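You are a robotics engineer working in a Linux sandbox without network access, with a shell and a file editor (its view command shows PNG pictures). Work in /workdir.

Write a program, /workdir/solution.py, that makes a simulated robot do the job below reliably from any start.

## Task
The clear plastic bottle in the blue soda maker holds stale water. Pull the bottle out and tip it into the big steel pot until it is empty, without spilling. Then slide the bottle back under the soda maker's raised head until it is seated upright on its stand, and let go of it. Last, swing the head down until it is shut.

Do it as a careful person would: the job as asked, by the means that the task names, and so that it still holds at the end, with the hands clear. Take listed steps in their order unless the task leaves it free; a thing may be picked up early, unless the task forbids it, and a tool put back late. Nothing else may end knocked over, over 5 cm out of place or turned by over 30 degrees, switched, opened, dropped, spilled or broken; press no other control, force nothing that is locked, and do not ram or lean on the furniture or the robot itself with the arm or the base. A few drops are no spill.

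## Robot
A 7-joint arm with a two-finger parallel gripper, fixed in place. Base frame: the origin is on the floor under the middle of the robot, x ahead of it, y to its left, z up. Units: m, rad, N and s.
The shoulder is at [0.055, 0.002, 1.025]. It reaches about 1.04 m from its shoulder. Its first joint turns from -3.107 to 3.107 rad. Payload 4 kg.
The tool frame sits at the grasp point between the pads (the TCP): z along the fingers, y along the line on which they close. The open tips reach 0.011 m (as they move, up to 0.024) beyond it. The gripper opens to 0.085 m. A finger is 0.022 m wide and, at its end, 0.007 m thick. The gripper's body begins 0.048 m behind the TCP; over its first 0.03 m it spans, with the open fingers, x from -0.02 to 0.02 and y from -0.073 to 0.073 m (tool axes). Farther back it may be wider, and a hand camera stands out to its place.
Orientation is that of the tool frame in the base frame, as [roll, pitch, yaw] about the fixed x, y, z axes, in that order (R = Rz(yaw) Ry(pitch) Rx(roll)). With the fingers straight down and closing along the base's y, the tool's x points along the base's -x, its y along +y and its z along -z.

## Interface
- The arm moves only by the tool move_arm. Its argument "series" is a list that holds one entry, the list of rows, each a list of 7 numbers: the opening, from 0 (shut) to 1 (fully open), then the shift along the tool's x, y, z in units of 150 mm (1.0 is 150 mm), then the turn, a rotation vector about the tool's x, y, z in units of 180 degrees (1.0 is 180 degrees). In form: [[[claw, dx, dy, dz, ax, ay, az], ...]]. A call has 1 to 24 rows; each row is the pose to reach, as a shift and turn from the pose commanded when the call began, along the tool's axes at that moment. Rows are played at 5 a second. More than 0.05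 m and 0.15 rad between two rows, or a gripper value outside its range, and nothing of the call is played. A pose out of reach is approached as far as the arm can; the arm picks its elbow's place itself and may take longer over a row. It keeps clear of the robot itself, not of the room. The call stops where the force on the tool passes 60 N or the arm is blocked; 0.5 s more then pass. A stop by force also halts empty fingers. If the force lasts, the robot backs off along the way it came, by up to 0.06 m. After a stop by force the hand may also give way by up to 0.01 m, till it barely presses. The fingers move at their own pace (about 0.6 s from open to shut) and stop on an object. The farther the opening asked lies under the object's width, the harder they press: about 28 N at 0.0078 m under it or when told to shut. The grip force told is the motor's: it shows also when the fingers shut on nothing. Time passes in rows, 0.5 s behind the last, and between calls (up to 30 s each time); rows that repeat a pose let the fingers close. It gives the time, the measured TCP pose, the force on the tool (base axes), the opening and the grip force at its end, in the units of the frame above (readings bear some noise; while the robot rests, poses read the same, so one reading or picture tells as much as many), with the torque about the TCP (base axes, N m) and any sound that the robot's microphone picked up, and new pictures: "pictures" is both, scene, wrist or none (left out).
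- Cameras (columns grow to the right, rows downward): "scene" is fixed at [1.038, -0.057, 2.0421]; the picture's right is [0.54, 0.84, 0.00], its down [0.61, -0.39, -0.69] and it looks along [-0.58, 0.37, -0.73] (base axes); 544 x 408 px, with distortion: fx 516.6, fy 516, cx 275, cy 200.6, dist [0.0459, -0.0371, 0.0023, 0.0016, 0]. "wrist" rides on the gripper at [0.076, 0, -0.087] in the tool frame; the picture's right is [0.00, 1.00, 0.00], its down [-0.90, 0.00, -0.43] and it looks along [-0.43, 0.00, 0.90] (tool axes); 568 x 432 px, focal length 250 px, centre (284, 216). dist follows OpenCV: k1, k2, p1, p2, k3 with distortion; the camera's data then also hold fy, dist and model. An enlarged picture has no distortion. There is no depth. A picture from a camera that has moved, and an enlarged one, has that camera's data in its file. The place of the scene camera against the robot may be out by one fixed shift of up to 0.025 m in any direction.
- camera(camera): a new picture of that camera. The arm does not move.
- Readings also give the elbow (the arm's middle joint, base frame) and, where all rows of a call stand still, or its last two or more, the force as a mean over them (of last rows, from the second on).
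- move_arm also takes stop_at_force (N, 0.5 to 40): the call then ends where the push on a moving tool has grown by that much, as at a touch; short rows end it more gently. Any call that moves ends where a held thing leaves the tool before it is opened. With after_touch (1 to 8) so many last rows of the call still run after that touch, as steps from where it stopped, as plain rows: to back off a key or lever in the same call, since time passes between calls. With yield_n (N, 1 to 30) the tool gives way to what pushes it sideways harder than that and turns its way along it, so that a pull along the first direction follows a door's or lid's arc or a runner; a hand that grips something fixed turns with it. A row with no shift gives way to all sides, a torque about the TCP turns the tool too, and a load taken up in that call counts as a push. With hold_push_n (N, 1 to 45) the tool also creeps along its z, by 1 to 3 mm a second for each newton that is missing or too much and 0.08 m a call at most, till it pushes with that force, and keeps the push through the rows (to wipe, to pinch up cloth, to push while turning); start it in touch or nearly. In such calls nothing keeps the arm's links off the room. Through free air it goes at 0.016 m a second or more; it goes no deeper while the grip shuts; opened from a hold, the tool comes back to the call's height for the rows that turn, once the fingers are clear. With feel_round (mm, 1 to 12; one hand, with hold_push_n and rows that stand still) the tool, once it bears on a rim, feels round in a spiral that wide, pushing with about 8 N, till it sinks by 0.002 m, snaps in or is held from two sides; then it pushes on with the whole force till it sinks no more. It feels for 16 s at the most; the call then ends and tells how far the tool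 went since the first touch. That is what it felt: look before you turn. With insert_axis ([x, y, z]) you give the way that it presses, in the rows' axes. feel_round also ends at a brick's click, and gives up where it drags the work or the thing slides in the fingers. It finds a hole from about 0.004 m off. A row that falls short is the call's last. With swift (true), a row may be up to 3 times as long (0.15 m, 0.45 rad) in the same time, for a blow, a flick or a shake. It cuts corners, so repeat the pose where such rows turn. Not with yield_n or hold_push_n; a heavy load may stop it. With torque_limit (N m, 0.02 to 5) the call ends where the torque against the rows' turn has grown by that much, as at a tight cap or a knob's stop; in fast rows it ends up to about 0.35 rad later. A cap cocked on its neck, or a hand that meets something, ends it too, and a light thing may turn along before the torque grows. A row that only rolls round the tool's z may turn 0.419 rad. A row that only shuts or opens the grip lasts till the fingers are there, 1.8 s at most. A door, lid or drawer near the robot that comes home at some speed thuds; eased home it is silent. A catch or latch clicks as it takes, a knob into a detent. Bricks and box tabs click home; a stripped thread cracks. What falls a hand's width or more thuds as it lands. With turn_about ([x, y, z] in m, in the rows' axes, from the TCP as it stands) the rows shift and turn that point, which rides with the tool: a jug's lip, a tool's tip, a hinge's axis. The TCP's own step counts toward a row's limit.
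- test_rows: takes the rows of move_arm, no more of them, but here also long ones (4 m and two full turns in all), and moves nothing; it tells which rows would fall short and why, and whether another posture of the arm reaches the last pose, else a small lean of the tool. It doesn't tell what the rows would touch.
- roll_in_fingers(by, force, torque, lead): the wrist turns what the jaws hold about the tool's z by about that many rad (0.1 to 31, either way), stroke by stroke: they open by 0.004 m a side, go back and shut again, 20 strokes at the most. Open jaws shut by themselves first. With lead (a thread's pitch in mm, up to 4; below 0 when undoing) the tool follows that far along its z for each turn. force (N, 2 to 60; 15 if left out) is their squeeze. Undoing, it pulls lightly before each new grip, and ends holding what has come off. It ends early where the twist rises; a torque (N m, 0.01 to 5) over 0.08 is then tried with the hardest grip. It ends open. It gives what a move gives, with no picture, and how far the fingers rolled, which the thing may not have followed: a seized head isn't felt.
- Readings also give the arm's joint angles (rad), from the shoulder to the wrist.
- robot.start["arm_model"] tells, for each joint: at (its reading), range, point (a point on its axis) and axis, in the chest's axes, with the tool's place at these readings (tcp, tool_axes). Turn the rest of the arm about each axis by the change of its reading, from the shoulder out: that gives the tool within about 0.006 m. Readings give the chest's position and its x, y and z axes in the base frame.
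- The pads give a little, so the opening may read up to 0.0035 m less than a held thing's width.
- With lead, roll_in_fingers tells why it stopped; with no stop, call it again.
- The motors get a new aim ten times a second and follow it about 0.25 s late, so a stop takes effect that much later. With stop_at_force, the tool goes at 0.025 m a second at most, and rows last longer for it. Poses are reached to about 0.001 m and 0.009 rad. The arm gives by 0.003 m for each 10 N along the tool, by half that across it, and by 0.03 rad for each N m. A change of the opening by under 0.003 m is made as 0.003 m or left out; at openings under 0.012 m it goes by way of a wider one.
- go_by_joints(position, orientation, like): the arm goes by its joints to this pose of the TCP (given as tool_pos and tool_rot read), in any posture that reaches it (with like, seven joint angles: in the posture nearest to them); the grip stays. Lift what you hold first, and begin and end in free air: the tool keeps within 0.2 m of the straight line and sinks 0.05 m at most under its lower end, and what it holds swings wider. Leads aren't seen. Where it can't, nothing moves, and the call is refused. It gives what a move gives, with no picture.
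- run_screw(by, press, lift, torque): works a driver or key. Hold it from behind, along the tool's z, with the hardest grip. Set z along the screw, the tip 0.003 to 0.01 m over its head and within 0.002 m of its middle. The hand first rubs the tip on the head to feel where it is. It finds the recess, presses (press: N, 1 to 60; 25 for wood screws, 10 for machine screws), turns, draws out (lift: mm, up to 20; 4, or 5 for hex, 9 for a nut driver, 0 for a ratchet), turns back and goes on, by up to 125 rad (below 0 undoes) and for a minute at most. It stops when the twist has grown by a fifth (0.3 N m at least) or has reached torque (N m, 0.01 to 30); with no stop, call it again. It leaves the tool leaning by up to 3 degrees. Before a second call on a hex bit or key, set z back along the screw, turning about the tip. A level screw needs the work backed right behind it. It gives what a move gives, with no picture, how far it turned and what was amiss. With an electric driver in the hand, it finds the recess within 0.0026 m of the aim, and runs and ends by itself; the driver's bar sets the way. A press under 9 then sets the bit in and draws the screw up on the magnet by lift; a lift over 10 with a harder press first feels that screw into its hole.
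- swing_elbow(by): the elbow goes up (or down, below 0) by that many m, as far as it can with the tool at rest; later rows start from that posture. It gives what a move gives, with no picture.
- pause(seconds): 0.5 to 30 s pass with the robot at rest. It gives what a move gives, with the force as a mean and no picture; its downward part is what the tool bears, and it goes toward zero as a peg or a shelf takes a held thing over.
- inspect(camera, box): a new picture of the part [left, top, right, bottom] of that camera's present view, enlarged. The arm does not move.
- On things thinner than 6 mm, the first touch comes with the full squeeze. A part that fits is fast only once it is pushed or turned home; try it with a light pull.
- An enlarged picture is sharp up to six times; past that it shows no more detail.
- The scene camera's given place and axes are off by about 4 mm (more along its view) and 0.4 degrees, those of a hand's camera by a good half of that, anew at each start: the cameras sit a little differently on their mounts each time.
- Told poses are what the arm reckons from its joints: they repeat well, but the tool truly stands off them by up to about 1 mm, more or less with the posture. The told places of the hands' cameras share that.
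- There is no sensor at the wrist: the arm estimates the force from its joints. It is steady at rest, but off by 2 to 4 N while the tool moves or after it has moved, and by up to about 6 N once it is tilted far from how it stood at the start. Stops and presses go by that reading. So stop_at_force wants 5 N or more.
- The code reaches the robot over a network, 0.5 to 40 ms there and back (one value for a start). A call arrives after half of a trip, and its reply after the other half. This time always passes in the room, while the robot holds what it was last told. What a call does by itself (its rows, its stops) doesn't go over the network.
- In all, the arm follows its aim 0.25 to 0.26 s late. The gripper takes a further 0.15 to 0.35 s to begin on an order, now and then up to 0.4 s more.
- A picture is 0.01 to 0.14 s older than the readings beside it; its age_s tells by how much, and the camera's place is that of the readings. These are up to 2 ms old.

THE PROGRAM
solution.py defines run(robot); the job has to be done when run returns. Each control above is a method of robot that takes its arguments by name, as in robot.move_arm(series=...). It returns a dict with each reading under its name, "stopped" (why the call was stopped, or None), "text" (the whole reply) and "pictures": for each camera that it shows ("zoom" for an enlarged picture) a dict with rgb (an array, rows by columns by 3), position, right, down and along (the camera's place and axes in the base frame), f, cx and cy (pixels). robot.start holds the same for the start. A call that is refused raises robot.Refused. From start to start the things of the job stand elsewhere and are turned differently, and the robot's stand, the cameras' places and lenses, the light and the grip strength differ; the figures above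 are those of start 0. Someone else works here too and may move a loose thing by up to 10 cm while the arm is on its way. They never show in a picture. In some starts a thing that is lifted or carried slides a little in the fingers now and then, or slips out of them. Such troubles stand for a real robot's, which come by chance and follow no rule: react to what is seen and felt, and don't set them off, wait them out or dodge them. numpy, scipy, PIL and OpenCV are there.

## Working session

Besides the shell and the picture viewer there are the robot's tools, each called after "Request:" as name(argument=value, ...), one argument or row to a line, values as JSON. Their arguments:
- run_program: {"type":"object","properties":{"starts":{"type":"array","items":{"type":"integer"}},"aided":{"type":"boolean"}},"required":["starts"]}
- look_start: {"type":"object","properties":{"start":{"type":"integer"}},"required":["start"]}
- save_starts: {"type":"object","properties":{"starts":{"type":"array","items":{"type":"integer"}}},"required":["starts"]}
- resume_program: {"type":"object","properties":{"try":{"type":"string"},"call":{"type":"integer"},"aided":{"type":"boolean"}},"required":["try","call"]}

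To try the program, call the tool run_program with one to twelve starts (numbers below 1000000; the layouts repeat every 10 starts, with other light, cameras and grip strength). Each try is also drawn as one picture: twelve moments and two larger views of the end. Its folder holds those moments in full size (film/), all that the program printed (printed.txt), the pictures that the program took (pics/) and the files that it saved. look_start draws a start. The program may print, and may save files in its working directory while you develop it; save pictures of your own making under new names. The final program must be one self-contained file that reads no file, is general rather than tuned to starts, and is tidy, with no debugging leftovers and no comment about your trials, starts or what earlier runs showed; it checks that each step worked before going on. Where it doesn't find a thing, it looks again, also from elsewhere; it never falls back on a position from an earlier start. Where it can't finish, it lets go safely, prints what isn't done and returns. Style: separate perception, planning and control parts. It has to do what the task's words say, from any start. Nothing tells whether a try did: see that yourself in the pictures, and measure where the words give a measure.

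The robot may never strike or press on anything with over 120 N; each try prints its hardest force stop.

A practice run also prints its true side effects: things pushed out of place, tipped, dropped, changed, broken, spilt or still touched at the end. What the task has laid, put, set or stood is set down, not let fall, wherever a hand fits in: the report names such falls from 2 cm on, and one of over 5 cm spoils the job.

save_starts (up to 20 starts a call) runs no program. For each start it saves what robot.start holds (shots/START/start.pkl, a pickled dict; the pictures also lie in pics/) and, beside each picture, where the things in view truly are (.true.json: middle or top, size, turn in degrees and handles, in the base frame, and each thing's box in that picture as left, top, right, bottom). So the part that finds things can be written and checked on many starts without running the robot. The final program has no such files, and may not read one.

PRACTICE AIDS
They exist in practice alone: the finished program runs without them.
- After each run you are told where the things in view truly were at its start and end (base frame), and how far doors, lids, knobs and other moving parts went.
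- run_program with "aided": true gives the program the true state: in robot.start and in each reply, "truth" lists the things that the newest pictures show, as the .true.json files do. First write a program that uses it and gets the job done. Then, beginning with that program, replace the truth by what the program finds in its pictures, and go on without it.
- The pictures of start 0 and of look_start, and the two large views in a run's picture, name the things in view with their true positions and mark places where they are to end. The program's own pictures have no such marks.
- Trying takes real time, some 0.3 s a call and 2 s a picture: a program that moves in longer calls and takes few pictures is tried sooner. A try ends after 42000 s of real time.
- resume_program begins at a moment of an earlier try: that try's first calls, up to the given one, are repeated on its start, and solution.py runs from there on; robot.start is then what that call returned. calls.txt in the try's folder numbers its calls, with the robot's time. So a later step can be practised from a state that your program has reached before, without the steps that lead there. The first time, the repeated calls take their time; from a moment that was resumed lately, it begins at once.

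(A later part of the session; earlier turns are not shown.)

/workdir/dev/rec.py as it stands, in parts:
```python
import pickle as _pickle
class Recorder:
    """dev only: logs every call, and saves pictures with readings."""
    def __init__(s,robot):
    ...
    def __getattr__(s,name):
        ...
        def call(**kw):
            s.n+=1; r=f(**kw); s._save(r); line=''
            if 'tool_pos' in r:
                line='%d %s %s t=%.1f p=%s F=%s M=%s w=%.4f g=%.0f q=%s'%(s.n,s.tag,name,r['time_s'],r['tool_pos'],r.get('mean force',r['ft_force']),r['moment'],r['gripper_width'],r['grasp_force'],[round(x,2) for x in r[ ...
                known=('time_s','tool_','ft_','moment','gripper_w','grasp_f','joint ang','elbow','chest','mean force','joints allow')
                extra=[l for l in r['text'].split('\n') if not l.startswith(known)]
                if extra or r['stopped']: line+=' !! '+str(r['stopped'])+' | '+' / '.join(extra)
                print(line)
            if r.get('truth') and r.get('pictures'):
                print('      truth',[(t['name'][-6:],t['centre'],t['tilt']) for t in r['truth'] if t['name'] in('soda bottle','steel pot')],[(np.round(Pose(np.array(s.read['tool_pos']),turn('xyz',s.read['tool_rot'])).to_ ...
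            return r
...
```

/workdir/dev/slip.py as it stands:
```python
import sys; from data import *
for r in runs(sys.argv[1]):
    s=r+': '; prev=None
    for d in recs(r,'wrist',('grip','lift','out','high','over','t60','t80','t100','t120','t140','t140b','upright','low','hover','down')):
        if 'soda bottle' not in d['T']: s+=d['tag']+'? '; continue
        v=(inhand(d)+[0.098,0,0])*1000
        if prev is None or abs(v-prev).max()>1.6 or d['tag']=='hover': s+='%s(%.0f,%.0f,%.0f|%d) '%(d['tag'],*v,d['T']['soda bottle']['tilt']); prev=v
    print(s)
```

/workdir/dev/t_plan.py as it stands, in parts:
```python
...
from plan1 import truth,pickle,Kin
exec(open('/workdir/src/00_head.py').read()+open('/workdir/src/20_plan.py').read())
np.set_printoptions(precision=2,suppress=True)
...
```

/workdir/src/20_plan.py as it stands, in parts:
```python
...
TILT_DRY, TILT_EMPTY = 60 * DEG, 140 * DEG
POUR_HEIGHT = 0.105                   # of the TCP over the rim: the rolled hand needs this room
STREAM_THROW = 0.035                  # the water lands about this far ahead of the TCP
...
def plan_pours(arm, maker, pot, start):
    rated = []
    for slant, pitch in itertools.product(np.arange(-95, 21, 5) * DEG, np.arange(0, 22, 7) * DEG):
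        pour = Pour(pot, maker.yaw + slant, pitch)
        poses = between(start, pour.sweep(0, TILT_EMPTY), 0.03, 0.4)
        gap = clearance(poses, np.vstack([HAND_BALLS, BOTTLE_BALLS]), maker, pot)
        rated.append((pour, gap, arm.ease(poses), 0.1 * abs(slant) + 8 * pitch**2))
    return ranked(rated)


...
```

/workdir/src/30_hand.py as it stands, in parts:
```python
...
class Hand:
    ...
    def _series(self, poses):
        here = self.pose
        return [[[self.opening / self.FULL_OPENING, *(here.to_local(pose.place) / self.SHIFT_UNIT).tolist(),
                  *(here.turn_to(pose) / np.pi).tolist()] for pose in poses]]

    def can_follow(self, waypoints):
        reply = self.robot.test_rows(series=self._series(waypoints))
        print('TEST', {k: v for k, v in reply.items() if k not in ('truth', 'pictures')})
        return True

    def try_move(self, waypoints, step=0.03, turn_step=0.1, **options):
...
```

View /workdir/dev/all.png

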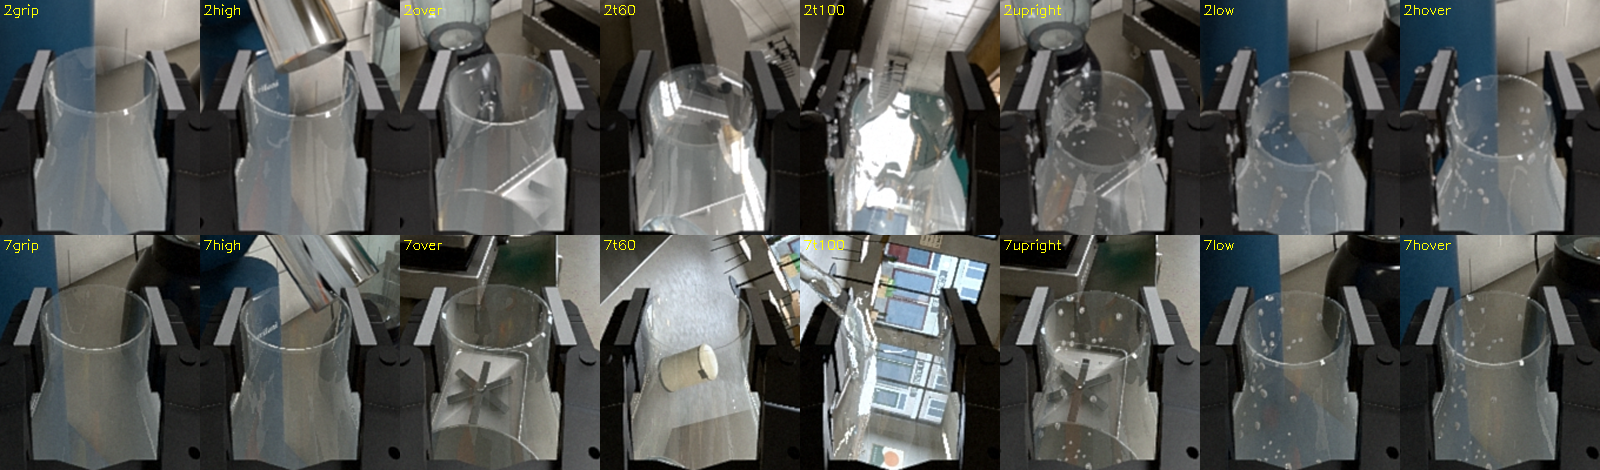

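```bash
cd /workdir; python3 - <<'EOF'
s=open('dev/rec.py').read()
s=s.replace("import pickle as _pickle","import pickle as _pickle\ndef _log(*a):\n    with open('log.txt','a') as f: print(*a,file=f)")
s=s.replace("print(line)","_log(line)").replace("print('      truth'","_log('      truth'").replace("if r.get('truth') and r.get('pictures'):","if name=='test_rows': _log('TEST',r['text'])\n            if r.get('truth') and 'tool_pos' in r:")
open('dev/rec.py','w').write(s)
s=open('src/30_hand.py').read()
s=s.replace('''        reply = self.robot.test_rows(series=self._series(waypoints))
        print('TEST', {k: v for k, v in reply.items() if k not in ('truth', 'pictures')})
        return True
''','''        return "every row is in reach" in self.robot.test_rows(series=self._series(waypoints))["text"]
''')
open('src/30_hand.py','w').write(s)
s=open('src/20_plan.py').read()
s=s.replace("+ 8 * pitch**2))","+ 8 * pitch))").replace("POUR_HEIGHT = 0.105","POUR_HEIGHT = 0.11 ")
open('src/20_plan.py','w').write(s)
EOF
cat src/00_head.py src/20_plan.py src/30_hand.py dev/rec.py dev/e4.py > solution.py
```

```text
(no output)
```

Request:
run_program(
  starts=[2,10,11,12,13,14,15,16,17,18],
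  aided=true,
)

```text
start 2: the program ran to its end; ended at 104 s after 78 calls; force stops 0; side effects: none; picture: runs/006_start2/film.png
truly, at the start (base frame, m): soda bottle middle [0.62, 0.086, 1.025], turned 0.0 degrees; steel pot middle [0.345, 0.044, 0.975], turned 168.0 degrees; soda maker stand top [0.62, 0.086, 0.915], turned 0.0 degrees; soda maker head middle [0.682, 0.086, 1.313], turned to 49.8 degrees (shut 0.0, open 50.0); jug rinser star middle [0.39, -0.15, 0.923], slid to -0.0 (shut 0.0, open 0.007); blender speed dial middle [0.557, -0.12, 0.985], turned to 0.0 degrees (shut 0.0, open 120.0); blender jug middle [0.65, -0.145, 1.153], turned -90.0 degrees; blender lid middle [0.65, -0.12, 1.262], turned -90.0 degrees; orange half middle [0.37, 0.33, 0.926]; soda maker middle [0.663, 0.086, 1.065], turned -90.0 degrees; blender middle [0.65, -0.12, 0.975], turned -90.0 degrees; lemon half middle [0.47, 0.33, 0.923]; citrus board middle [0.42, 0.33, 0.906], turned -90.0 degrees; soda maker gas button middle [0.688, 0.086, 1.362], slid to -0.0 (shut 0.0, open 0.003); water glass middle [0.62, 0.316, 0.94], turned 0.0 degrees
truly, at the end (base frame, m): soda bottle middle [0.62, 0.087, 1.025], turned 0.0 degrees; steel pot middle [0.345, 0.044, 0.975], turned 168.0 degrees; soda maker stand top [0.62, 0.087, 0.915], turned 0.0 degrees; soda maker head middle [0.654, 0.087, 1.237], turned to -0.0 degrees (shut 0.0, open 50.0); soda maker gas button middle [0.62, 0.087, 1.273], slid to -0.0 (shut 0.0, open 0.003); blender lid middle [0.65, -0.12, 1.262], turned -90.0 degrees; blender jug middle [0.65, -0.145, 1.153], turned -90.0 degrees; soda maker middle [0.662, 0.086, 1.065], turned -90.0 degrees; blender drive middle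 [0.65, -0.12, 1.046], turned to -0.0 degrees (shut 0.0, open 180.0); blender speed dial middle [0.557, -0.12, 0.985], turned to 0.0 degrees (shut 0.0, open 120.0); blender middle [0.65, -0.12, 0.975], turned -90.0 degrees
truly, parts that move: soda maker head turns from 0 (shut) to 50 (open) degrees: 49.8 at the start, -0 to 50 on the way, -0 at the end; jug rinser star slides from 0 (shut) to 7 (open) mm: -0 at the start, -0 to -0 on the way, -0 at the end; blender speed dial turns from 0 (shut) to 120 (open) degrees: 0 at the start, 0 to 0 on the way, 0 at the end; soda maker gas button slides from 0 (shut) to 3 (open) mm: -0 at the start, -0 to -0 on the way, -0 at the end; blender drive turns from 0 (shut) to 180 (open) degrees: -0 at the start, -0 to -0 on the way, -0 at the end; bean dispenser lever turns from 0 (shut) to 40 (open) degrees: -0 at the start, -0 to -0 on the way, -0 at the end

start 10: the program ran to its end; ended at 113 s after 78 calls; force stops 0; side effects: none; picture: runs/006_start10/film.png
truly, at the start (base frame, m): soda bottle middle [0.661, 0.407, 1.025], turned 45.0 degrees; steel pot middle [0.495, 0.156, 0.975], turned 57.0 degrees; soda maker stand top [0.661, 0.407, 0.915], turned 45.0 degrees; soda maker head middle [0.705, 0.45, 1.313], turned to 49.8 degrees (shut 0.0, open 50.0); jug rinser star middle [0.665, 0.028, 0.923], slid to -0.0 (shut 0.0, open 0.007); orange half middle [0.311, 0.354, 0.926]; blender speed dial middle [0.762, 0.168, 0.985], turned to 0.0 degrees (shut 0.0, open 120.0)
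truly, at the end (base frame, m): soda bottle middle [0.648, 0.406, 1.025], turned 45.0 degrees; steel pot middle [0.495, 0.156, 0.975], turned 56.0 degrees; soda maker head middle [0.685, 0.43, 1.237], turned to -0.0 degrees (shut 0.0, open 50.0); soda maker gas button middle [0.661, 0.406, 1.273], slid to -0.0 (shut 0.0, open 0.003); bean dispenser lever middle [0.577, 0.577, 1.271], turned to -0.0 degrees (shut 0.0, open 40.0); blender lid middle [0.827, 0.233, 1.262], turned -45.0 degrees; blender jug middle [0.845, 0.216, 1.153], turned -45.0 degrees; soda maker middle [0.691, 0.437, 1.065], turned -45.0 degrees; blender drive middle [0.827, 0.233, 1.046], turned to -0.0 degrees (shut 0.0, open 180.0); blender middle [0.827, 0.233, 0.975], turned -45.0 degrees; citrus press lever middle [0.31, 0.663, 1.287], turned to 70.0 degrees (shut 0.0, open 70.0); lemon half middle [0.382, 0.424, 0.923]
truly, parts that move: soda maker head turns from 0 (shut) to 50 (open) degrees: 49.8 at the start, -0 to 50 on the way, -0 at the end; jug rinser star slides from 0 (shut) to 7 (open) mm: -0 at the start, -0 to -0 on the way, -0 at the end; blender speed dial turns from 0 (shut) to 120 (open) degrees: 0 at the start, 0 to 0 on the way, 0 at the end; soda maker gas button slides from 0 (shut) to 3 (open) mm: -0 at the start, -0 to -0 on the way, -0 at the end; bean dispenser lever turns from 0 (shut) to 40 (open) degrees: -0 at the start, -0 to -0 on the way, -0 at the end; blender drive turns from 0 (shut) to 180 (open) degrees: -0 at the start, -0 to -0 on the way, -0 at the end; citrus press lever turns from 0 (shut) to 70 (open) degrees: 70 at the start, 70 to 70 on the way, 70 at the end

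start 11: the program ran to its end; ended at 105 s after 78 calls; force stops 0; side effects: none; picture: runs/006_start11/film.png
truly, at the start (base frame, m): soda bottle middle [0.621, 0.17, 1.025], turned 0.0 degrees; steel pot middle [0.381, 0.14, 0.975], turned 0.0 degrees; soda maker stand top [0.621, 0.17, 0.915], turned 0.0 degrees; soda maker head middle [0.683, 0.17, 1.313], turned to 49.8 degrees (shut 0.0, open 50.0); blender speed dial middle [0.607, -0.07, 0.985], turned to 0.0 degrees (shut 0.0, open 120.0); blender jug middle [0.7, -0.095, 1.153], turned -90.0 degrees; jug rinser star middle [0.44, -0.1, 0.923], slid to -0.0 (shut 0.0, open 0.007); blender lid middle [0.7, -0.07, 1.262], turned -90.0 degrees; blender middle [0.7, -0.07, 0.975], turned -90.0 degrees; soda maker middle [0.664, 0.17, 1.065], turned -90.0 degrees; contact grill lid middle [0.646, -0.47, 1.076], turned to -0.0 degrees (shut 0.0, open 80.0); soda maker gas button middle [0.689, 0.17, 1.362], slid to -0.0 (shut 0.0, open 0.003)
truly, at the end (base frame, m): soda bottle middle [0.622, 0.17, 1.025], turned 10.0 degrees; steel pot middle [0.381, 0.14, 0.975], turned 0.0 degrees; soda maker stand top [0.621, 0.17, 0.915], turned 0.0 degrees; soda maker head middle [0.655, 0.17, 1.237], turned to -0.0 degrees (shut 0.0, open 50.0); soda maker gas button middle [0.621, 0.17, 1.273], slid to -0.0 (shut 0.0, open 0.003); blender lid middle [0.7, -0.07, 1.262], turned -90.0 degrees; bean dispenser lever middle [0.766, 0.35, 1.271], turned to -0.0 degrees (shut 0.0, open 40.0); soda maker middle [0.663, 0.17, 1.065], turned -90.0 degrees; blender jug middle [0.7, -0.095, 1.153], turned -90.0 degrees; blender drive middle [0.7, -0.07, 1.046], turned to -0.0 degrees (shut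 0.0, open 180.0); blender speed dial middle [0.607, -0.07, 0.985], turned to 0.0 degrees (shut 0.0, open 120.0); lemon half middle [0.52, 0.38, 0.923]; orange half middle [0.42, 0.38, 0.926]; citrus board middle [0.47, 0.38, 0.906], turned -90.0 degrees
truly, parts that move: soda maker head turns from 0 (shut) to 50 (open) degrees: 49.8 at the start, -0 to 49.8 on the way, -0 at the end; blender speed dial turns from 0 (shut) to 120 (open) degrees: 0 at the start, 0 to 0 on the way, 0 at the end; jug rinser star slides from 0 (shut) to 7 (open) mm: -0 at the start, -0 to -0 on the way, -0 at the end; contact grill lid turns from 0 (shut) to 80 (open) degrees: -0 at the start, -0 to -0 on the way, -0 at the end; soda maker gas button slides from 0 (shut) to 3 (open) mm: -0 at the start, -0 to -0 on the way, -0 at the end; blender drive turns from 0 (shut) to 180 (open) degrees: -0 at the start, -0 to -0 on the way, -0 at the end; bean dispenser lever turns from 0 (shut) to 40 (open) degrees: -0 at the start, -0 to -0 on the way, -0 at the end

start 12: the program ran to its end; ended at 105 s after 78 calls; force stops 0; side effects: none; picture: runs/006_start12/film.png
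truly, at the start (base frame, m): soda bottle middle [0.62, 0.086, 1.025], turned 0.0 degrees; steel pot middle [0.345, 0.044, 0.975], turned 168.0 degrees; soda maker stand top [0.62, 0.086, 0.915], turned 0.0 degrees; soda maker head middle [0.682, 0.086, 1.313], turned to 49.8 degrees (shut 0.0, open 50.0); jug rinser star middle [0.39, -0.15, 0.923], slid to -0.0 (shut 0.0, open 0.007); blender speed dial middle [0.557, -0.12, 0.985], turned to 0.0 degrees (shut 0.0, open 120.0); blender jug middle [0.65, -0.145, 1.153], turned -90.0 degrees; blender lid middle [0.65, -0.12, 1.262], turned -90.0 degrees; orange half middle [0.37, 0.33, 0.926]; soda maker middle [0.663, 0.086, 1.065], turned -90.0 degrees; blender middle [0.65, -0.12, 0.975], turned -90.0 degrees; lemon half middle [0.47, 0.33, 0.923]; citrus board middle [0.42, 0.33, 0.906], turned -90.0 degrees; soda maker gas button middle [0.688, 0.086, 1.362], slid to -0.0 (shut 0.0, open 0.003); water glass middle [0.62, 0.316, 0.94], turned 0.0 degrees; napkin drawer middle [0.381, 0.0, 0.705], slid to 0.0 (shut 0.0, open 0.37)
truly, at the end (base frame, m): soda bottle middle [0.622, 0.085, 1.025], turned 5.0 degrees; steel pot middle [0.345, 0.044, 0.975], turned 168.0 degrees; soda maker stand top [0.62, 0.086, 0.915], turned 0.0 degrees; soda maker head middle [0.654, 0.086, 1.237], turned to -0.0 degrees (shut 0.0, open 50.0); soda maker gas button middle [0.62, 0.086, 1.273], slid to -0.0 (shut 0.0, open 0.003); blender lid middle [0.65, -0.12, 1.262], turned -90.0 degrees; bean dispenser lever middle [0.716, 0.3, 1.271], turned to -0.0 degrees (shut 0.0, open 40.0); blender jug middle [0.65, -0.145, 1.153], turned -90.0 degrees; soda maker middle [0.662, 0.086, 1.065], turned -90.0 degrees; blender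 drive middle [0.65, -0.12, 1.046], turned to -0.0 degrees (shut 0.0, open 180.0); blender speed dial middle [0.557, -0.12, 0.985], turned to 0.0 degrees (shut 0.0, open 120.0); blender middle [0.65, -0.12, 0.975], turned -90.0 degrees; lemon half middle [0.47, 0.33, 0.923]
truly, parts that move: soda maker head turns from 0 (shut) to 50 (open) degrees: 49.8 at the start, -0 to 49.8 on the way, -0 at the end; jug rinser star slides from 0 (shut) to 7 (open) mm: -0 at the start, -0 to -0 on the way, -0 at the end; blender speed dial turns from 0 (shut) to 120 (open) degrees: 0 at the start, 0 to 0 on the way, 0 at the end; soda maker gas button slides from 0 (shut) to 3 (open) mm: -0 at the start, -0 to -0 on the way, -0 at the end; napkin drawer slides from 0 (shut) to 370 (open) mm: 0 at the start, 0 to 0 on the way, 0 at the end; bean dispenser lever turns from 0 (shut) to 40 (open) degrees: -0 at the start, -0 to -0 on the way, -0 at the end; blender drive turns from 0 (shut) to 180 (open) degrees: -0 at the start, -0 to -0 on the way, -0 at the end; citrus press lever turns from 0 (shut) to 70 (open) degrees: 70 at the start, 70 to 70 on the way, 70 at the end

start 13: the program ran to its end; ended at 107 s after 78 calls; force stops 0; side effects: none; picture: runs/006_start13/film.png
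truly, at the start (base frame, m): soda bottle middle [0.674, 0.12, 1.025], turned 0.0 degrees; steel pot middle [0.454, 0.081, 0.975], turned 98.0 degrees; soda maker stand top [0.674, 0.12, 0.915], turned 0.0 degrees; soda maker head middle [0.736, 0.12, 1.313], turned to 49.8 degrees (shut 0.0, open 50.0); soda maker middle [0.717, 0.12, 1.065], turned -90.0 degrees; blender speed dial middle [0.657, -0.12, 0.985], turned to 0.0 degrees (shut 0.0, open 120.0); jug rinser star middle [0.49, -0.15, 0.923], slid to -0.0 (shut 0.0, open 0.007); orange half middle [0.47, 0.33, 0.926]; blender jug middle [0.75, -0.145, 1.153], turned -90.0 degrees; lemon half middle [0.57, 0.33, 0.923]; citrus board middle [0.52, 0.33, 0.906], turned -90.0 degrees; blender lid middle [0.75, -0.12, 1.262], turned -90.0 degrees; blender middle [0.75, -0.12, 0.975], turned -90.0 degrees; water glass middle [0.674, 0.35, 0.94], turned 0.0 degrees; bean dispenser lever middle [0.816, 0.3, 1.271], turned to -0.0 degrees (shut 0.0, open 40.0); napkin drawer middle [0.481, 0.0, 0.705], slid to 0.0 (shut 0.0, open 0.37)
truly, at the end (base frame, m): soda bottle middle [0.674, 0.121, 1.025], turned -4.0 degrees; steel pot middle [0.454, 0.081, 0.975], turned 98.0 degrees; soda maker stand top [0.674, 0.12, 0.915], turned 0.0 degrees; soda maker head middle [0.708, 0.12, 1.237], turned to -0.0 degrees (shut 0.0, open 50.0); soda maker gas button middle [0.674, 0.12, 1.273], slid to -0.0 (shut 0.0, open 0.003); blender lid middle [0.75, -0.12, 1.262], turned -90.0 degrees; bean dispenser lever middle [0.816, 0.3, 1.271], turned to -0.0 degrees (shut 0.0, open 40.0); soda maker middle [0.716, 0.12, 1.065], turned -90.0 degrees; blender jug middle [0.75, -0.145, 1.153], turned -90.0 degrees; blender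 drive middle [0.75, -0.12, 1.046], turned to -0.0 degrees (shut 0.0, open 180.0); blender speed dial middle [0.657, -0.12, 0.985], turned to 0.0 degrees (shut 0.0, open 120.0); lemon half middle [0.57, 0.33, 0.923]; orange half middle [0.47, 0.33, 0.926]; citrus board middle [0.52, 0.33, 0.906], turned -90.0 degrees
truly, parts that move: soda maker head turns from 0 (shut) to 50 (open) degrees: 49.8 at the start, -0 to 50 on the way, -0 at the end; blender speed dial turns from 0 (shut) to 120 (open) degrees: 0 at the start, 0 to 0 on the way, 0 at the end; jug rinser star slides from 0 (shut) to 7 (open) mm: -0 at the start, -0 to -0 on the way, -0 at the end; bean dispenser lever turns from 0 (shut) to 40 (open) degrees: -0 at the start, -0 to -0 on the way, -0 at the end; napkin drawer slides from 0 (shut) to 370 (open) mm: 0 at the start, 0 to 0 on the way, 0 at the end; blender drive turns from 0 (shut) to 180 (open) degrees: -0 at the start, -0 to -0 on the way, -0 at the end; citrus press lever turns from 0 (shut) to 70 (open) degrees: 70 at the start, 70 to 70 on the way, 70 at the end; soda maker gas button slides from 0 (shut) to 3 (open) mm: -0 at the start, -0 to -0 on the way, -0 at the end

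start 14: the program ran to its end; ended at 106 s after 78 calls; force stops 0; side effects: none; picture: runs/006_start14/film.png
truly, at the start (base frame, m): soda bottle middle [0.606, 0.351, 1.025], turned 45.0 degrees; steel pot middle [0.489, 0.154, 0.975], turned -39.0 degrees; soda maker head middle [0.65, 0.395, 1.313], turned to 49.8 degrees (shut 0.0, open 50.0); jug rinser star middle [0.665, 0.028, 0.923], slid to -0.0 (shut 0.0, open 0.007); orange half middle [0.311, 0.354, 0.926]
truly, at the end (base frame, m): soda bottle middle [0.605, 0.353, 1.025], turned 45.0 degrees; steel pot middle [0.489, 0.154, 0.975], turned -39.0 degrees; soda maker stand top [0.606, 0.351, 0.915], turned 45.0 degrees; soda maker head middle [0.63, 0.375, 1.237], turned to -0.0 degrees (shut 0.0, open 50.0); soda maker gas button middle [0.606, 0.351, 1.273], slid to -0.0 (shut 0.0, open 0.003); blender lid middle [0.827, 0.233, 1.262], turned -45.0 degrees; bean dispenser lever middle [0.577, 0.577, 1.271], turned to -0.0 degrees (shut 0.0, open 40.0); soda maker middle [0.636, 0.381, 1.065], turned -45.0 degrees; blender jug middle [0.845, 0.216, 1.153], turned -45.0 degrees; blender drive middle [0.827, 0.233, 1.046], turned to -0.0 degrees (shut 0.0, open 180.0); blender speed dial middle [0.762, 0.168, 0.985], turned to 0.0 degrees (shut 0.0, open 120.0); lemon half middle [0.382, 0.424, 0.923]; orange half middle [0.311, 0.354, 0.926]; citrus board middle [0.346, 0.389, 0.906], turned -45.0 degrees
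truly, parts that move: soda maker head turns from 0 (shut) to 50 (open) degrees: 49.8 at the start, -0 to 49.9 on the way, -0 at the end; jug rinser star slides from 0 (shut) to 7 (open) mm: -0 at the start, -0 to -0 on the way, -0 at the end; soda maker gas button slides from 0 (shut) to 3 (open) mm: -0 at the start, -0 to -0 on the way, -0 at the end; bean dispenser lever turns from 0 (shut) to 40 (open) degrees: -0 at the start, -0 to -0 on the way, -0 at the end; blender speed dial turns from 0 (shut) to 120 (open) degrees: 0 at the start, 0 to 0 on the way, 0 at the end; blender drive turns from 0 (shut) to 180 (open) degrees: -0 at the start, -0 to -0 on the way, -0 at the end

start 15: the program ran to its end; ended at 104 s after 78 calls; force stops 0; side effects: none; picture: runs/006_start15/film.png
truly, at the start (base frame, m): soda bottle middle [0.62, 0.255, 1.025], turned 0.0 degrees; steel pot middle [0.389, 0.189, 0.975], turned 66.0 degrees; soda maker stand top [0.62, 0.255, 0.915], turned 0.0 degrees; soda maker head middle [0.682, 0.255, 1.313], turned to 49.8 degrees (shut 0.0, open 50.0); jug rinser star middle [0.39, -0.05, 0.923], slid to -0.0 (shut 0.0, open 0.007); blender speed dial middle [0.557, -0.02, 0.985], turned to 0.0 degrees (shut 0.0, open 120.0); blender jug middle [0.65, -0.045, 1.153], turned -90.0 degrees; blender lid middle [0.65, -0.02, 1.262], turned -90.0 degrees; blender middle [0.65, -0.02, 0.975], turned -90.0 degrees; napkin drawer middle [0.381, 0.1, 0.705], slid to 0.0 (shut 0.0, open 0.37)
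truly, at the end (base frame, m): soda bottle middle [0.621, 0.256, 1.025], turned 7.0 degrees; steel pot middle [0.389, 0.189, 0.975], turned 66.0 degrees; soda maker stand top [0.62, 0.255, 0.915], turned 0.0 degrees; soda maker head middle [0.654, 0.255, 1.237], turned to -0.0 degrees (shut 0.0, open 50.0); soda maker gas button middle [0.62, 0.255, 1.273], slid to -0.0 (shut 0.0, open 0.003); bean dispenser lever middle [0.716, 0.4, 1.271], turned to -0.0 degrees (shut 0.0, open 40.0); blender lid middle [0.65, -0.02, 1.262], turned -90.0 degrees; soda maker middle [0.662, 0.255, 1.065], turned -90.0 degrees; blender jug middle [0.65, -0.045, 1.153], turned -90.0 degrees; blender drive middle [0.65, -0.02, 1.046], turned to -0.0 degrees (shut 0.0, open 180.0); lemon half middle [0.47, 0.43, 0.923]; blender speed dial middle [0.557, -0.02, 0.985], turned to 0.0 degrees (shut 0.0, open 120.0); orange half middle [0.37, 0.43, 0.926]; citrus board middle [0.42, 0.43, 0.906], turned -90.0 degrees
truly, parts that move: soda maker head turns from 0 (shut) to 50 (open) degrees: 49.8 at the start, -0 to 50 on the way, -0 at the end; jug rinser star slides from 0 (shut) to 7 (open) mm: -0 at the start, -0 to -0 on the way, -0 at the end; blender speed dial turns from 0 (shut) to 120 (open) degrees: 0 at the start, 0 to 0 on the way, 0 at the end; napkin drawer slides from 0 (shut) to 370 (open) mm: 0 at the start, 0 to 0 on the way, 0 at the end; soda maker gas button slides from 0 (shut) to 3 (open) mm: -0 at the start, -0 to -0 on the way, -0 at the end; bean dispenser lever turns from 0 (shut) to 40 (open) degrees: -0 at the start, -0 to -0 on the way, -0 at the end; citrus press lever turns from 0 (shut) to 70 (open) degrees: 70 at the start, 70 to 70 on the way, 70 at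 the end; blender drive turns from 0 (shut) to 180 (open) degrees: -0 at the start, -0 to -0 on the way, -0 at the end

start 16: the program ran to its end; ended at 102 s after 78 calls; force stops 0; side effects: none; picture: runs/006_start16/film.png
truly, at the start (base frame, m): soda bottle middle [0.62, 0.072, 1.025], turned 0.0 degrees; steel pot middle [0.367, 0.023, 0.975], turned -179.0 degrees; soda maker stand top [0.62, 0.072, 0.915], turned 0.0 degrees; soda maker head middle [0.682, 0.072, 1.313], turned to 49.8 degrees (shut 0.0, open 50.0); orange half middle [0.37, 0.23, 0.926]; lemon half middle [0.47, 0.23, 0.923]; citrus board middle [0.42, 0.23, 0.906], turned -90.0 degrees; blender speed dial middle [0.557, -0.22, 0.985], turned to 0.0 degrees (shut 0.0, open 120.0); jug rinser star middle [0.39, -0.25, 0.923], slid to -0.0 (shut 0.0, open 0.007); soda maker middle [0.663, 0.072, 1.065], turned -90.0 degrees; blender jug middle [0.65, -0.245, 1.153], turned -90.0 degrees; blender drive middle [0.65, -0.22, 1.046], turned to -0.0 degrees (shut 0.0, open 180.0); blender lid middle [0.65, -0.22, 1.262], turned -90.0 degrees; blender middle [0.65, -0.22, 0.975], turned -90.0 degrees; bean dispenser lever middle [0.716, 0.2, 1.271], turned to -0.0 degrees (shut 0.0, open 40.0); water glass middle [0.62, 0.302, 0.94], turned 0.0 degrees
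truly, at the end (base frame, m): soda bottle middle [0.621, 0.071, 1.025], turned 5.0 degrees; steel pot middle [0.367, 0.023, 0.975], turned -179.0 degrees; soda maker stand top [0.62, 0.072, 0.915], turned 0.0 degrees; soda maker head middle [0.654, 0.072, 1.237], turned to -0.0 degrees (shut 0.0, open 50.0); soda maker gas button middle [0.62, 0.072, 1.273], slid to -0.0 (shut 0.0, open 0.003); bean dispenser lever middle [0.716, 0.2, 1.271], turned to -0.0 degrees (shut 0.0, open 40.0); blender lid middle [0.65, -0.22, 1.262], turned -90.0 degrees; soda maker middle [0.662, 0.072, 1.065], turned -90.0 degrees; blender jug middle [0.65, -0.245, 1.153], turned -90.0 degrees; citrus press lever middle [0.588, 0.45, 1.287], turned to 70.0 degrees (shut 0.0, open 70.0); lemon half middle [0.47, 0.23, 0.923]; orange half middle [0.37, 0.23, 0.926]; blender drive middle [0.65, -0.22, 1.046], turned to -0.0 degrees (shut 0.0, open 180.0); citrus board middle [0.42, 0.23, 0.906], turned -90.0 degrees; blender speed dial middle [0.557, -0.22, 0.985], turned to 0.0 degrees (shut 0.0, open 120.0)
truly, parts that move: soda maker head turns from 0 (shut) to 50 (open) degrees: 49.8 at the start, -0 to 49.8 on the way, -0 at the end; blender speed dial turns from 0 (shut) to 120 (open) degrees: 0 at the start, 0 to 0 on the way, 0 at the end; jug rinser star slides from 0 (shut) to 7 (open) mm: -0 at the start, -0 to -0 on the way, -0 at the end; blender drive turns from 0 (shut) to 180 (open) degrees: -0 at the start, -0 to -0 on the way, -0 at the end; bean dispenser lever turns from 0 (shut) to 40 (open) degrees: -0 at the start, -0 to -0 on the way, -0 at the end; citrus press lever turns from 0 (shut) to 70 (open) degrees: 70 at the start, 70 to 70 on the way, 70 at the end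; soda maker gas button slides from 0 (shut) to 3 (open) mm: -0 at the start, -0 to -0 on the way, -0 at the end

start 17: the program ran to its end; ended at 107 s after 78 calls; force stops 0; side effects: none; picture: runs/006_start17/film.png
truly, at the start (base frame, m): soda bottle middle [0.675, 0.279, 1.025], turned 45.0 degrees; steel pot middle [0.555, 0.09, 0.975], turned 73.0 degrees; soda maker stand top [0.675, 0.279, 0.915], turned 45.0 degrees; soda maker head middle [0.719, 0.323, 1.313], turned to 49.8 degrees (shut 0.0, open 50.0); orange half middle [0.382, 0.283, 0.926]; jug rinser star middle [0.735, -0.042, 0.923], slid to -0.0 (shut 0.0, open 0.007); citrus board middle [0.417, 0.318, 0.906], turned -45.0 degrees
truly, at the end (base frame, m): soda bottle middle [0.676, 0.279, 1.025], turned 39.0 degrees; steel pot middle [0.555, 0.09, 0.975], turned 73.0 degrees; soda maker stand top [0.675, 0.279, 0.915], turned 45.0 degrees; soda maker head middle [0.699, 0.303, 1.237], turned to -0.0 degrees (shut 0.0, open 50.0); soda maker gas button middle [0.675, 0.279, 1.273], slid to -0.0 (shut 0.0, open 0.003); blender lid middle [0.898, 0.163, 1.262], turned -45.0 degrees; bean dispenser lever middle [0.648, 0.506, 1.271], turned to -0.0 degrees (shut 0.0, open 40.0); soda maker middle [0.705, 0.309, 1.065], turned -45.0 degrees; blender jug middle [0.916, 0.145, 1.153], turned -45.0 degrees; blender drive middle [0.898, 0.163, 1.046], turned to -0.0 degrees (shut 0.0, open 180.0); blender speed dial middle [0.832, 0.097, 0.985], turned to 0.0 degrees (shut 0.0, open 120.0); lemon half middle [0.453, 0.354, 0.923]; orange half middle [0.382, 0.283, 0.926]; citrus board middle [0.417, 0.318, 0.906], turned -45.0 degrees
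truly, parts that move: soda maker head turns from 0 (shut) to 50 (open) degrees: 49.8 at the start, -0 to 50 on the way, -0 at the end; jug rinser star slides from 0 (shut) to 7 (open) mm: -0 at the start, -0 to -0 on the way, -0 at the end; bean dispenser lever turns from 0 (shut) to 40 (open) degrees: -0 at the start, -0 to -0 on the way, -0 at the end; blender speed dial turns from 0 (shut) to 120 (open) degrees: 0 at the start, 0 to 0 on the way, 0 at the end; blender drive turns from 0 (shut) to 180 (open) degrees: -0 at the start, -0 to -0 on the way, -0 at the end; citrus press lever turns from 0 (shut) to 70 (open) degrees: 70 at the start, 70 to 70 on the way, 70 at the end; soda maker gas button slides from 0 (shut) to 3 (open) mm: -0 at the start, -0 to -0 on the way, -0 at the end

start 18: the program ran to its end; ended at 103 s after 78 calls; force stops 0; side effects: none; picture: runs/006_start18/film.png
truly, at the start (base frame, m): soda bottle middle [0.632, -0.18, 1.025], turned -45.0 degrees; steel pot middle [0.441, -0.031, 0.975], turned -45.0 degrees; soda maker stand top [0.632, -0.18, 0.915], turned -45.0 degrees; soda maker head middle [0.676, -0.223, 1.313], turned to 49.8 degrees (shut 0.0, open 50.0); soda maker middle [0.662, -0.21, 1.065], turned -135.0 degrees; blender speed dial middle [0.451, -0.337, 0.985], turned to 0.0 degrees (shut 0.0, open 120.0); jug rinser star middle [0.311, -0.24, 0.923], slid to -0.0 (shut 0.0, open 0.007); blender jug middle [0.499, -0.421, 1.153], turned -135.0 degrees; blender lid middle [0.516, -0.403, 1.262], turned -135.0 degrees; soda maker gas button middle [0.68, -0.227, 1.362], slid to -0.0 (shut 0.0, open 0.003); orange half middle [0.636, 0.113, 0.926]; lemon half middle [0.707, 0.042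, 0.923]; blender middle [0.516, -0.403, 0.975], turned -135.0 degrees; citrus board middle [0.672, 0.078, 0.906], turned -135.0 degrees; water glass middle [0.795, -0.017, 0.94], turned -45.0 degrees; bean dispenser lever middle [0.86, -0.153, 1.271], turned to -0.0 degrees (shut 0.0, open 40.0)
truly, at the end (base frame, m): soda bottle middle [0.637, -0.163, 1.025], turned -36.0 degrees; steel pot middle [0.441, -0.031, 0.975], turned -45.0 degrees; soda maker stand top [0.632, -0.18, 0.915], turned -45.0 degrees; soda maker head middle [0.656, -0.203, 1.237], turned to -0.0 degrees (shut 0.0, open 50.0); soda maker gas button middle [0.632, -0.18, 1.273], slid to -0.0 (shut 0.0, open 0.003); blender lid middle [0.516, -0.403, 1.262], turned -135.0 degrees; bean dispenser lever middle [0.86, -0.153, 1.271], turned to -0.0 degrees (shut 0.0, open 40.0); soda maker middle [0.662, -0.21, 1.065], turned -135.0 degrees; blender jug middle [0.499, -0.421, 1.153], turned -135.0 degrees; blender drive middle [0.516, -0.403, 1.046], turned to -0.0 degrees (shut 0.0, open 180.0); blender speed dial middle [0.451, -0.337, 0.985], turned to 0.0 degrees (shut 0.0, open 120.0); lemon half middle [0.707, 0.042, 0.923]; orange half middle [0.636, 0.113, 0.926]; citrus board middle [0.672, 0.078, 0.906], turned -135.0 degrees
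truly, parts that move: soda maker head turns from 0 (shut) to 50 (open) degrees: 49.8 at the start, -0 to 50 on the way, -0 at the end; blender speed dial turns from 0 (shut) to 120 (open) degrees: 0 at the start, 0 to 0 on the way, 0 at the end; jug rinser star slides from 0 (shut) to 7 (open) mm: -0 at the start, -0 to -0 on the way, -0 at the end; soda maker gas button slides from 0 (shut) to 3 (open) mm: -0 at the start, -0 to -0 on the way, -0 at the end; bean dispenser lever turns from 0 (shut) to 40 (open) degrees: -0 at the start, -0 to -0 on the way, -0 at the end; blender drive turns from 0 (shut) to 180 (open) degrees: -0 at the start, -0 to -0 on the way, -0 at the end; citrus press lever turns from 0 (shut) to 70 (open) degrees: 70 at the start, 70 to 70 on the way, 70 at the end
```

```bash
cd /workdir/dev; python3 slip.py '006_*'; grep -h TEST ../runs/006*/log.txt | sort | uniq -c | cut -c1-400; for r in ../runs/006*; do echo -n "$r "; grep -h "grip pause" $r/log.txt | head -1 | sed 's/.*w=/w=/' | cut -c1-16; done
```

```text
006_start2: grip(-1,-0,0|0) hover(-1,-0,0|0) 
006_start10: grip(-0,-2,0|0) t60(-0,0,-0|60) t120(3,1,-2|120) upright(0,-2,-6|4) low(0,-2,-5|4) hover(-15,-1,-12|1) 
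006_start11: grip(1,-0,0|0) t120(-1,-0,1|120) hover(0,-0,-1|1) 
006_start12: grip(-0,-1,0|0) upright(-2,-1,-0|1) hover(-2,-1,1|1) 
006_start13: grip(-0,-1,-0|0) low(-3,0,-1|1) hover(-2,0,-1|1) 
006_start14: grip(-0,0,-1|0) t80(-2,0,-1|80) upright(-1,-0,-1|1) hover(0,0,-0|0) 
006_start15: grip(-0,-0,0|0) hover(-0,-1,0|1) 
006_start16: grip(-0,-0,1|0) hover(-2,0,-0|1) 
006_start17: grip(-0,-0,-0|0) hover(-0,-0,-1|0) 
006_start18: grip(1,-1,-1|0) lift(-13,-1,-2|0) t60(-14,-2,2|59) t80(-5,-14,42|73) upright(-10,-15,38|23) low(-18,-7,18|12) hover(-19,-4,-10|5) 
     30 TEST every row is in reach
../runs/006_start10 w=0.0376 g=41 q=
../runs/006_start11 w=0.0391 g=36 q=
../runs/006_start12 w=0.0384 g=40 q=
../runs/006_start13 w=0.0383 g=34 q=
../runs/006_start14 w=0.0384 g=37 q=
../runs/006_start15 w=0.0391 g=37 q=
../runs/006_start16 w=0.0383 g=24 q=
../runs/006_start17 w=0.0393 g=44 q=
../runs/006_start18 w=0.0393 g=24 q=
../runs/006_start2 w=0.0384 g=21 q=
```

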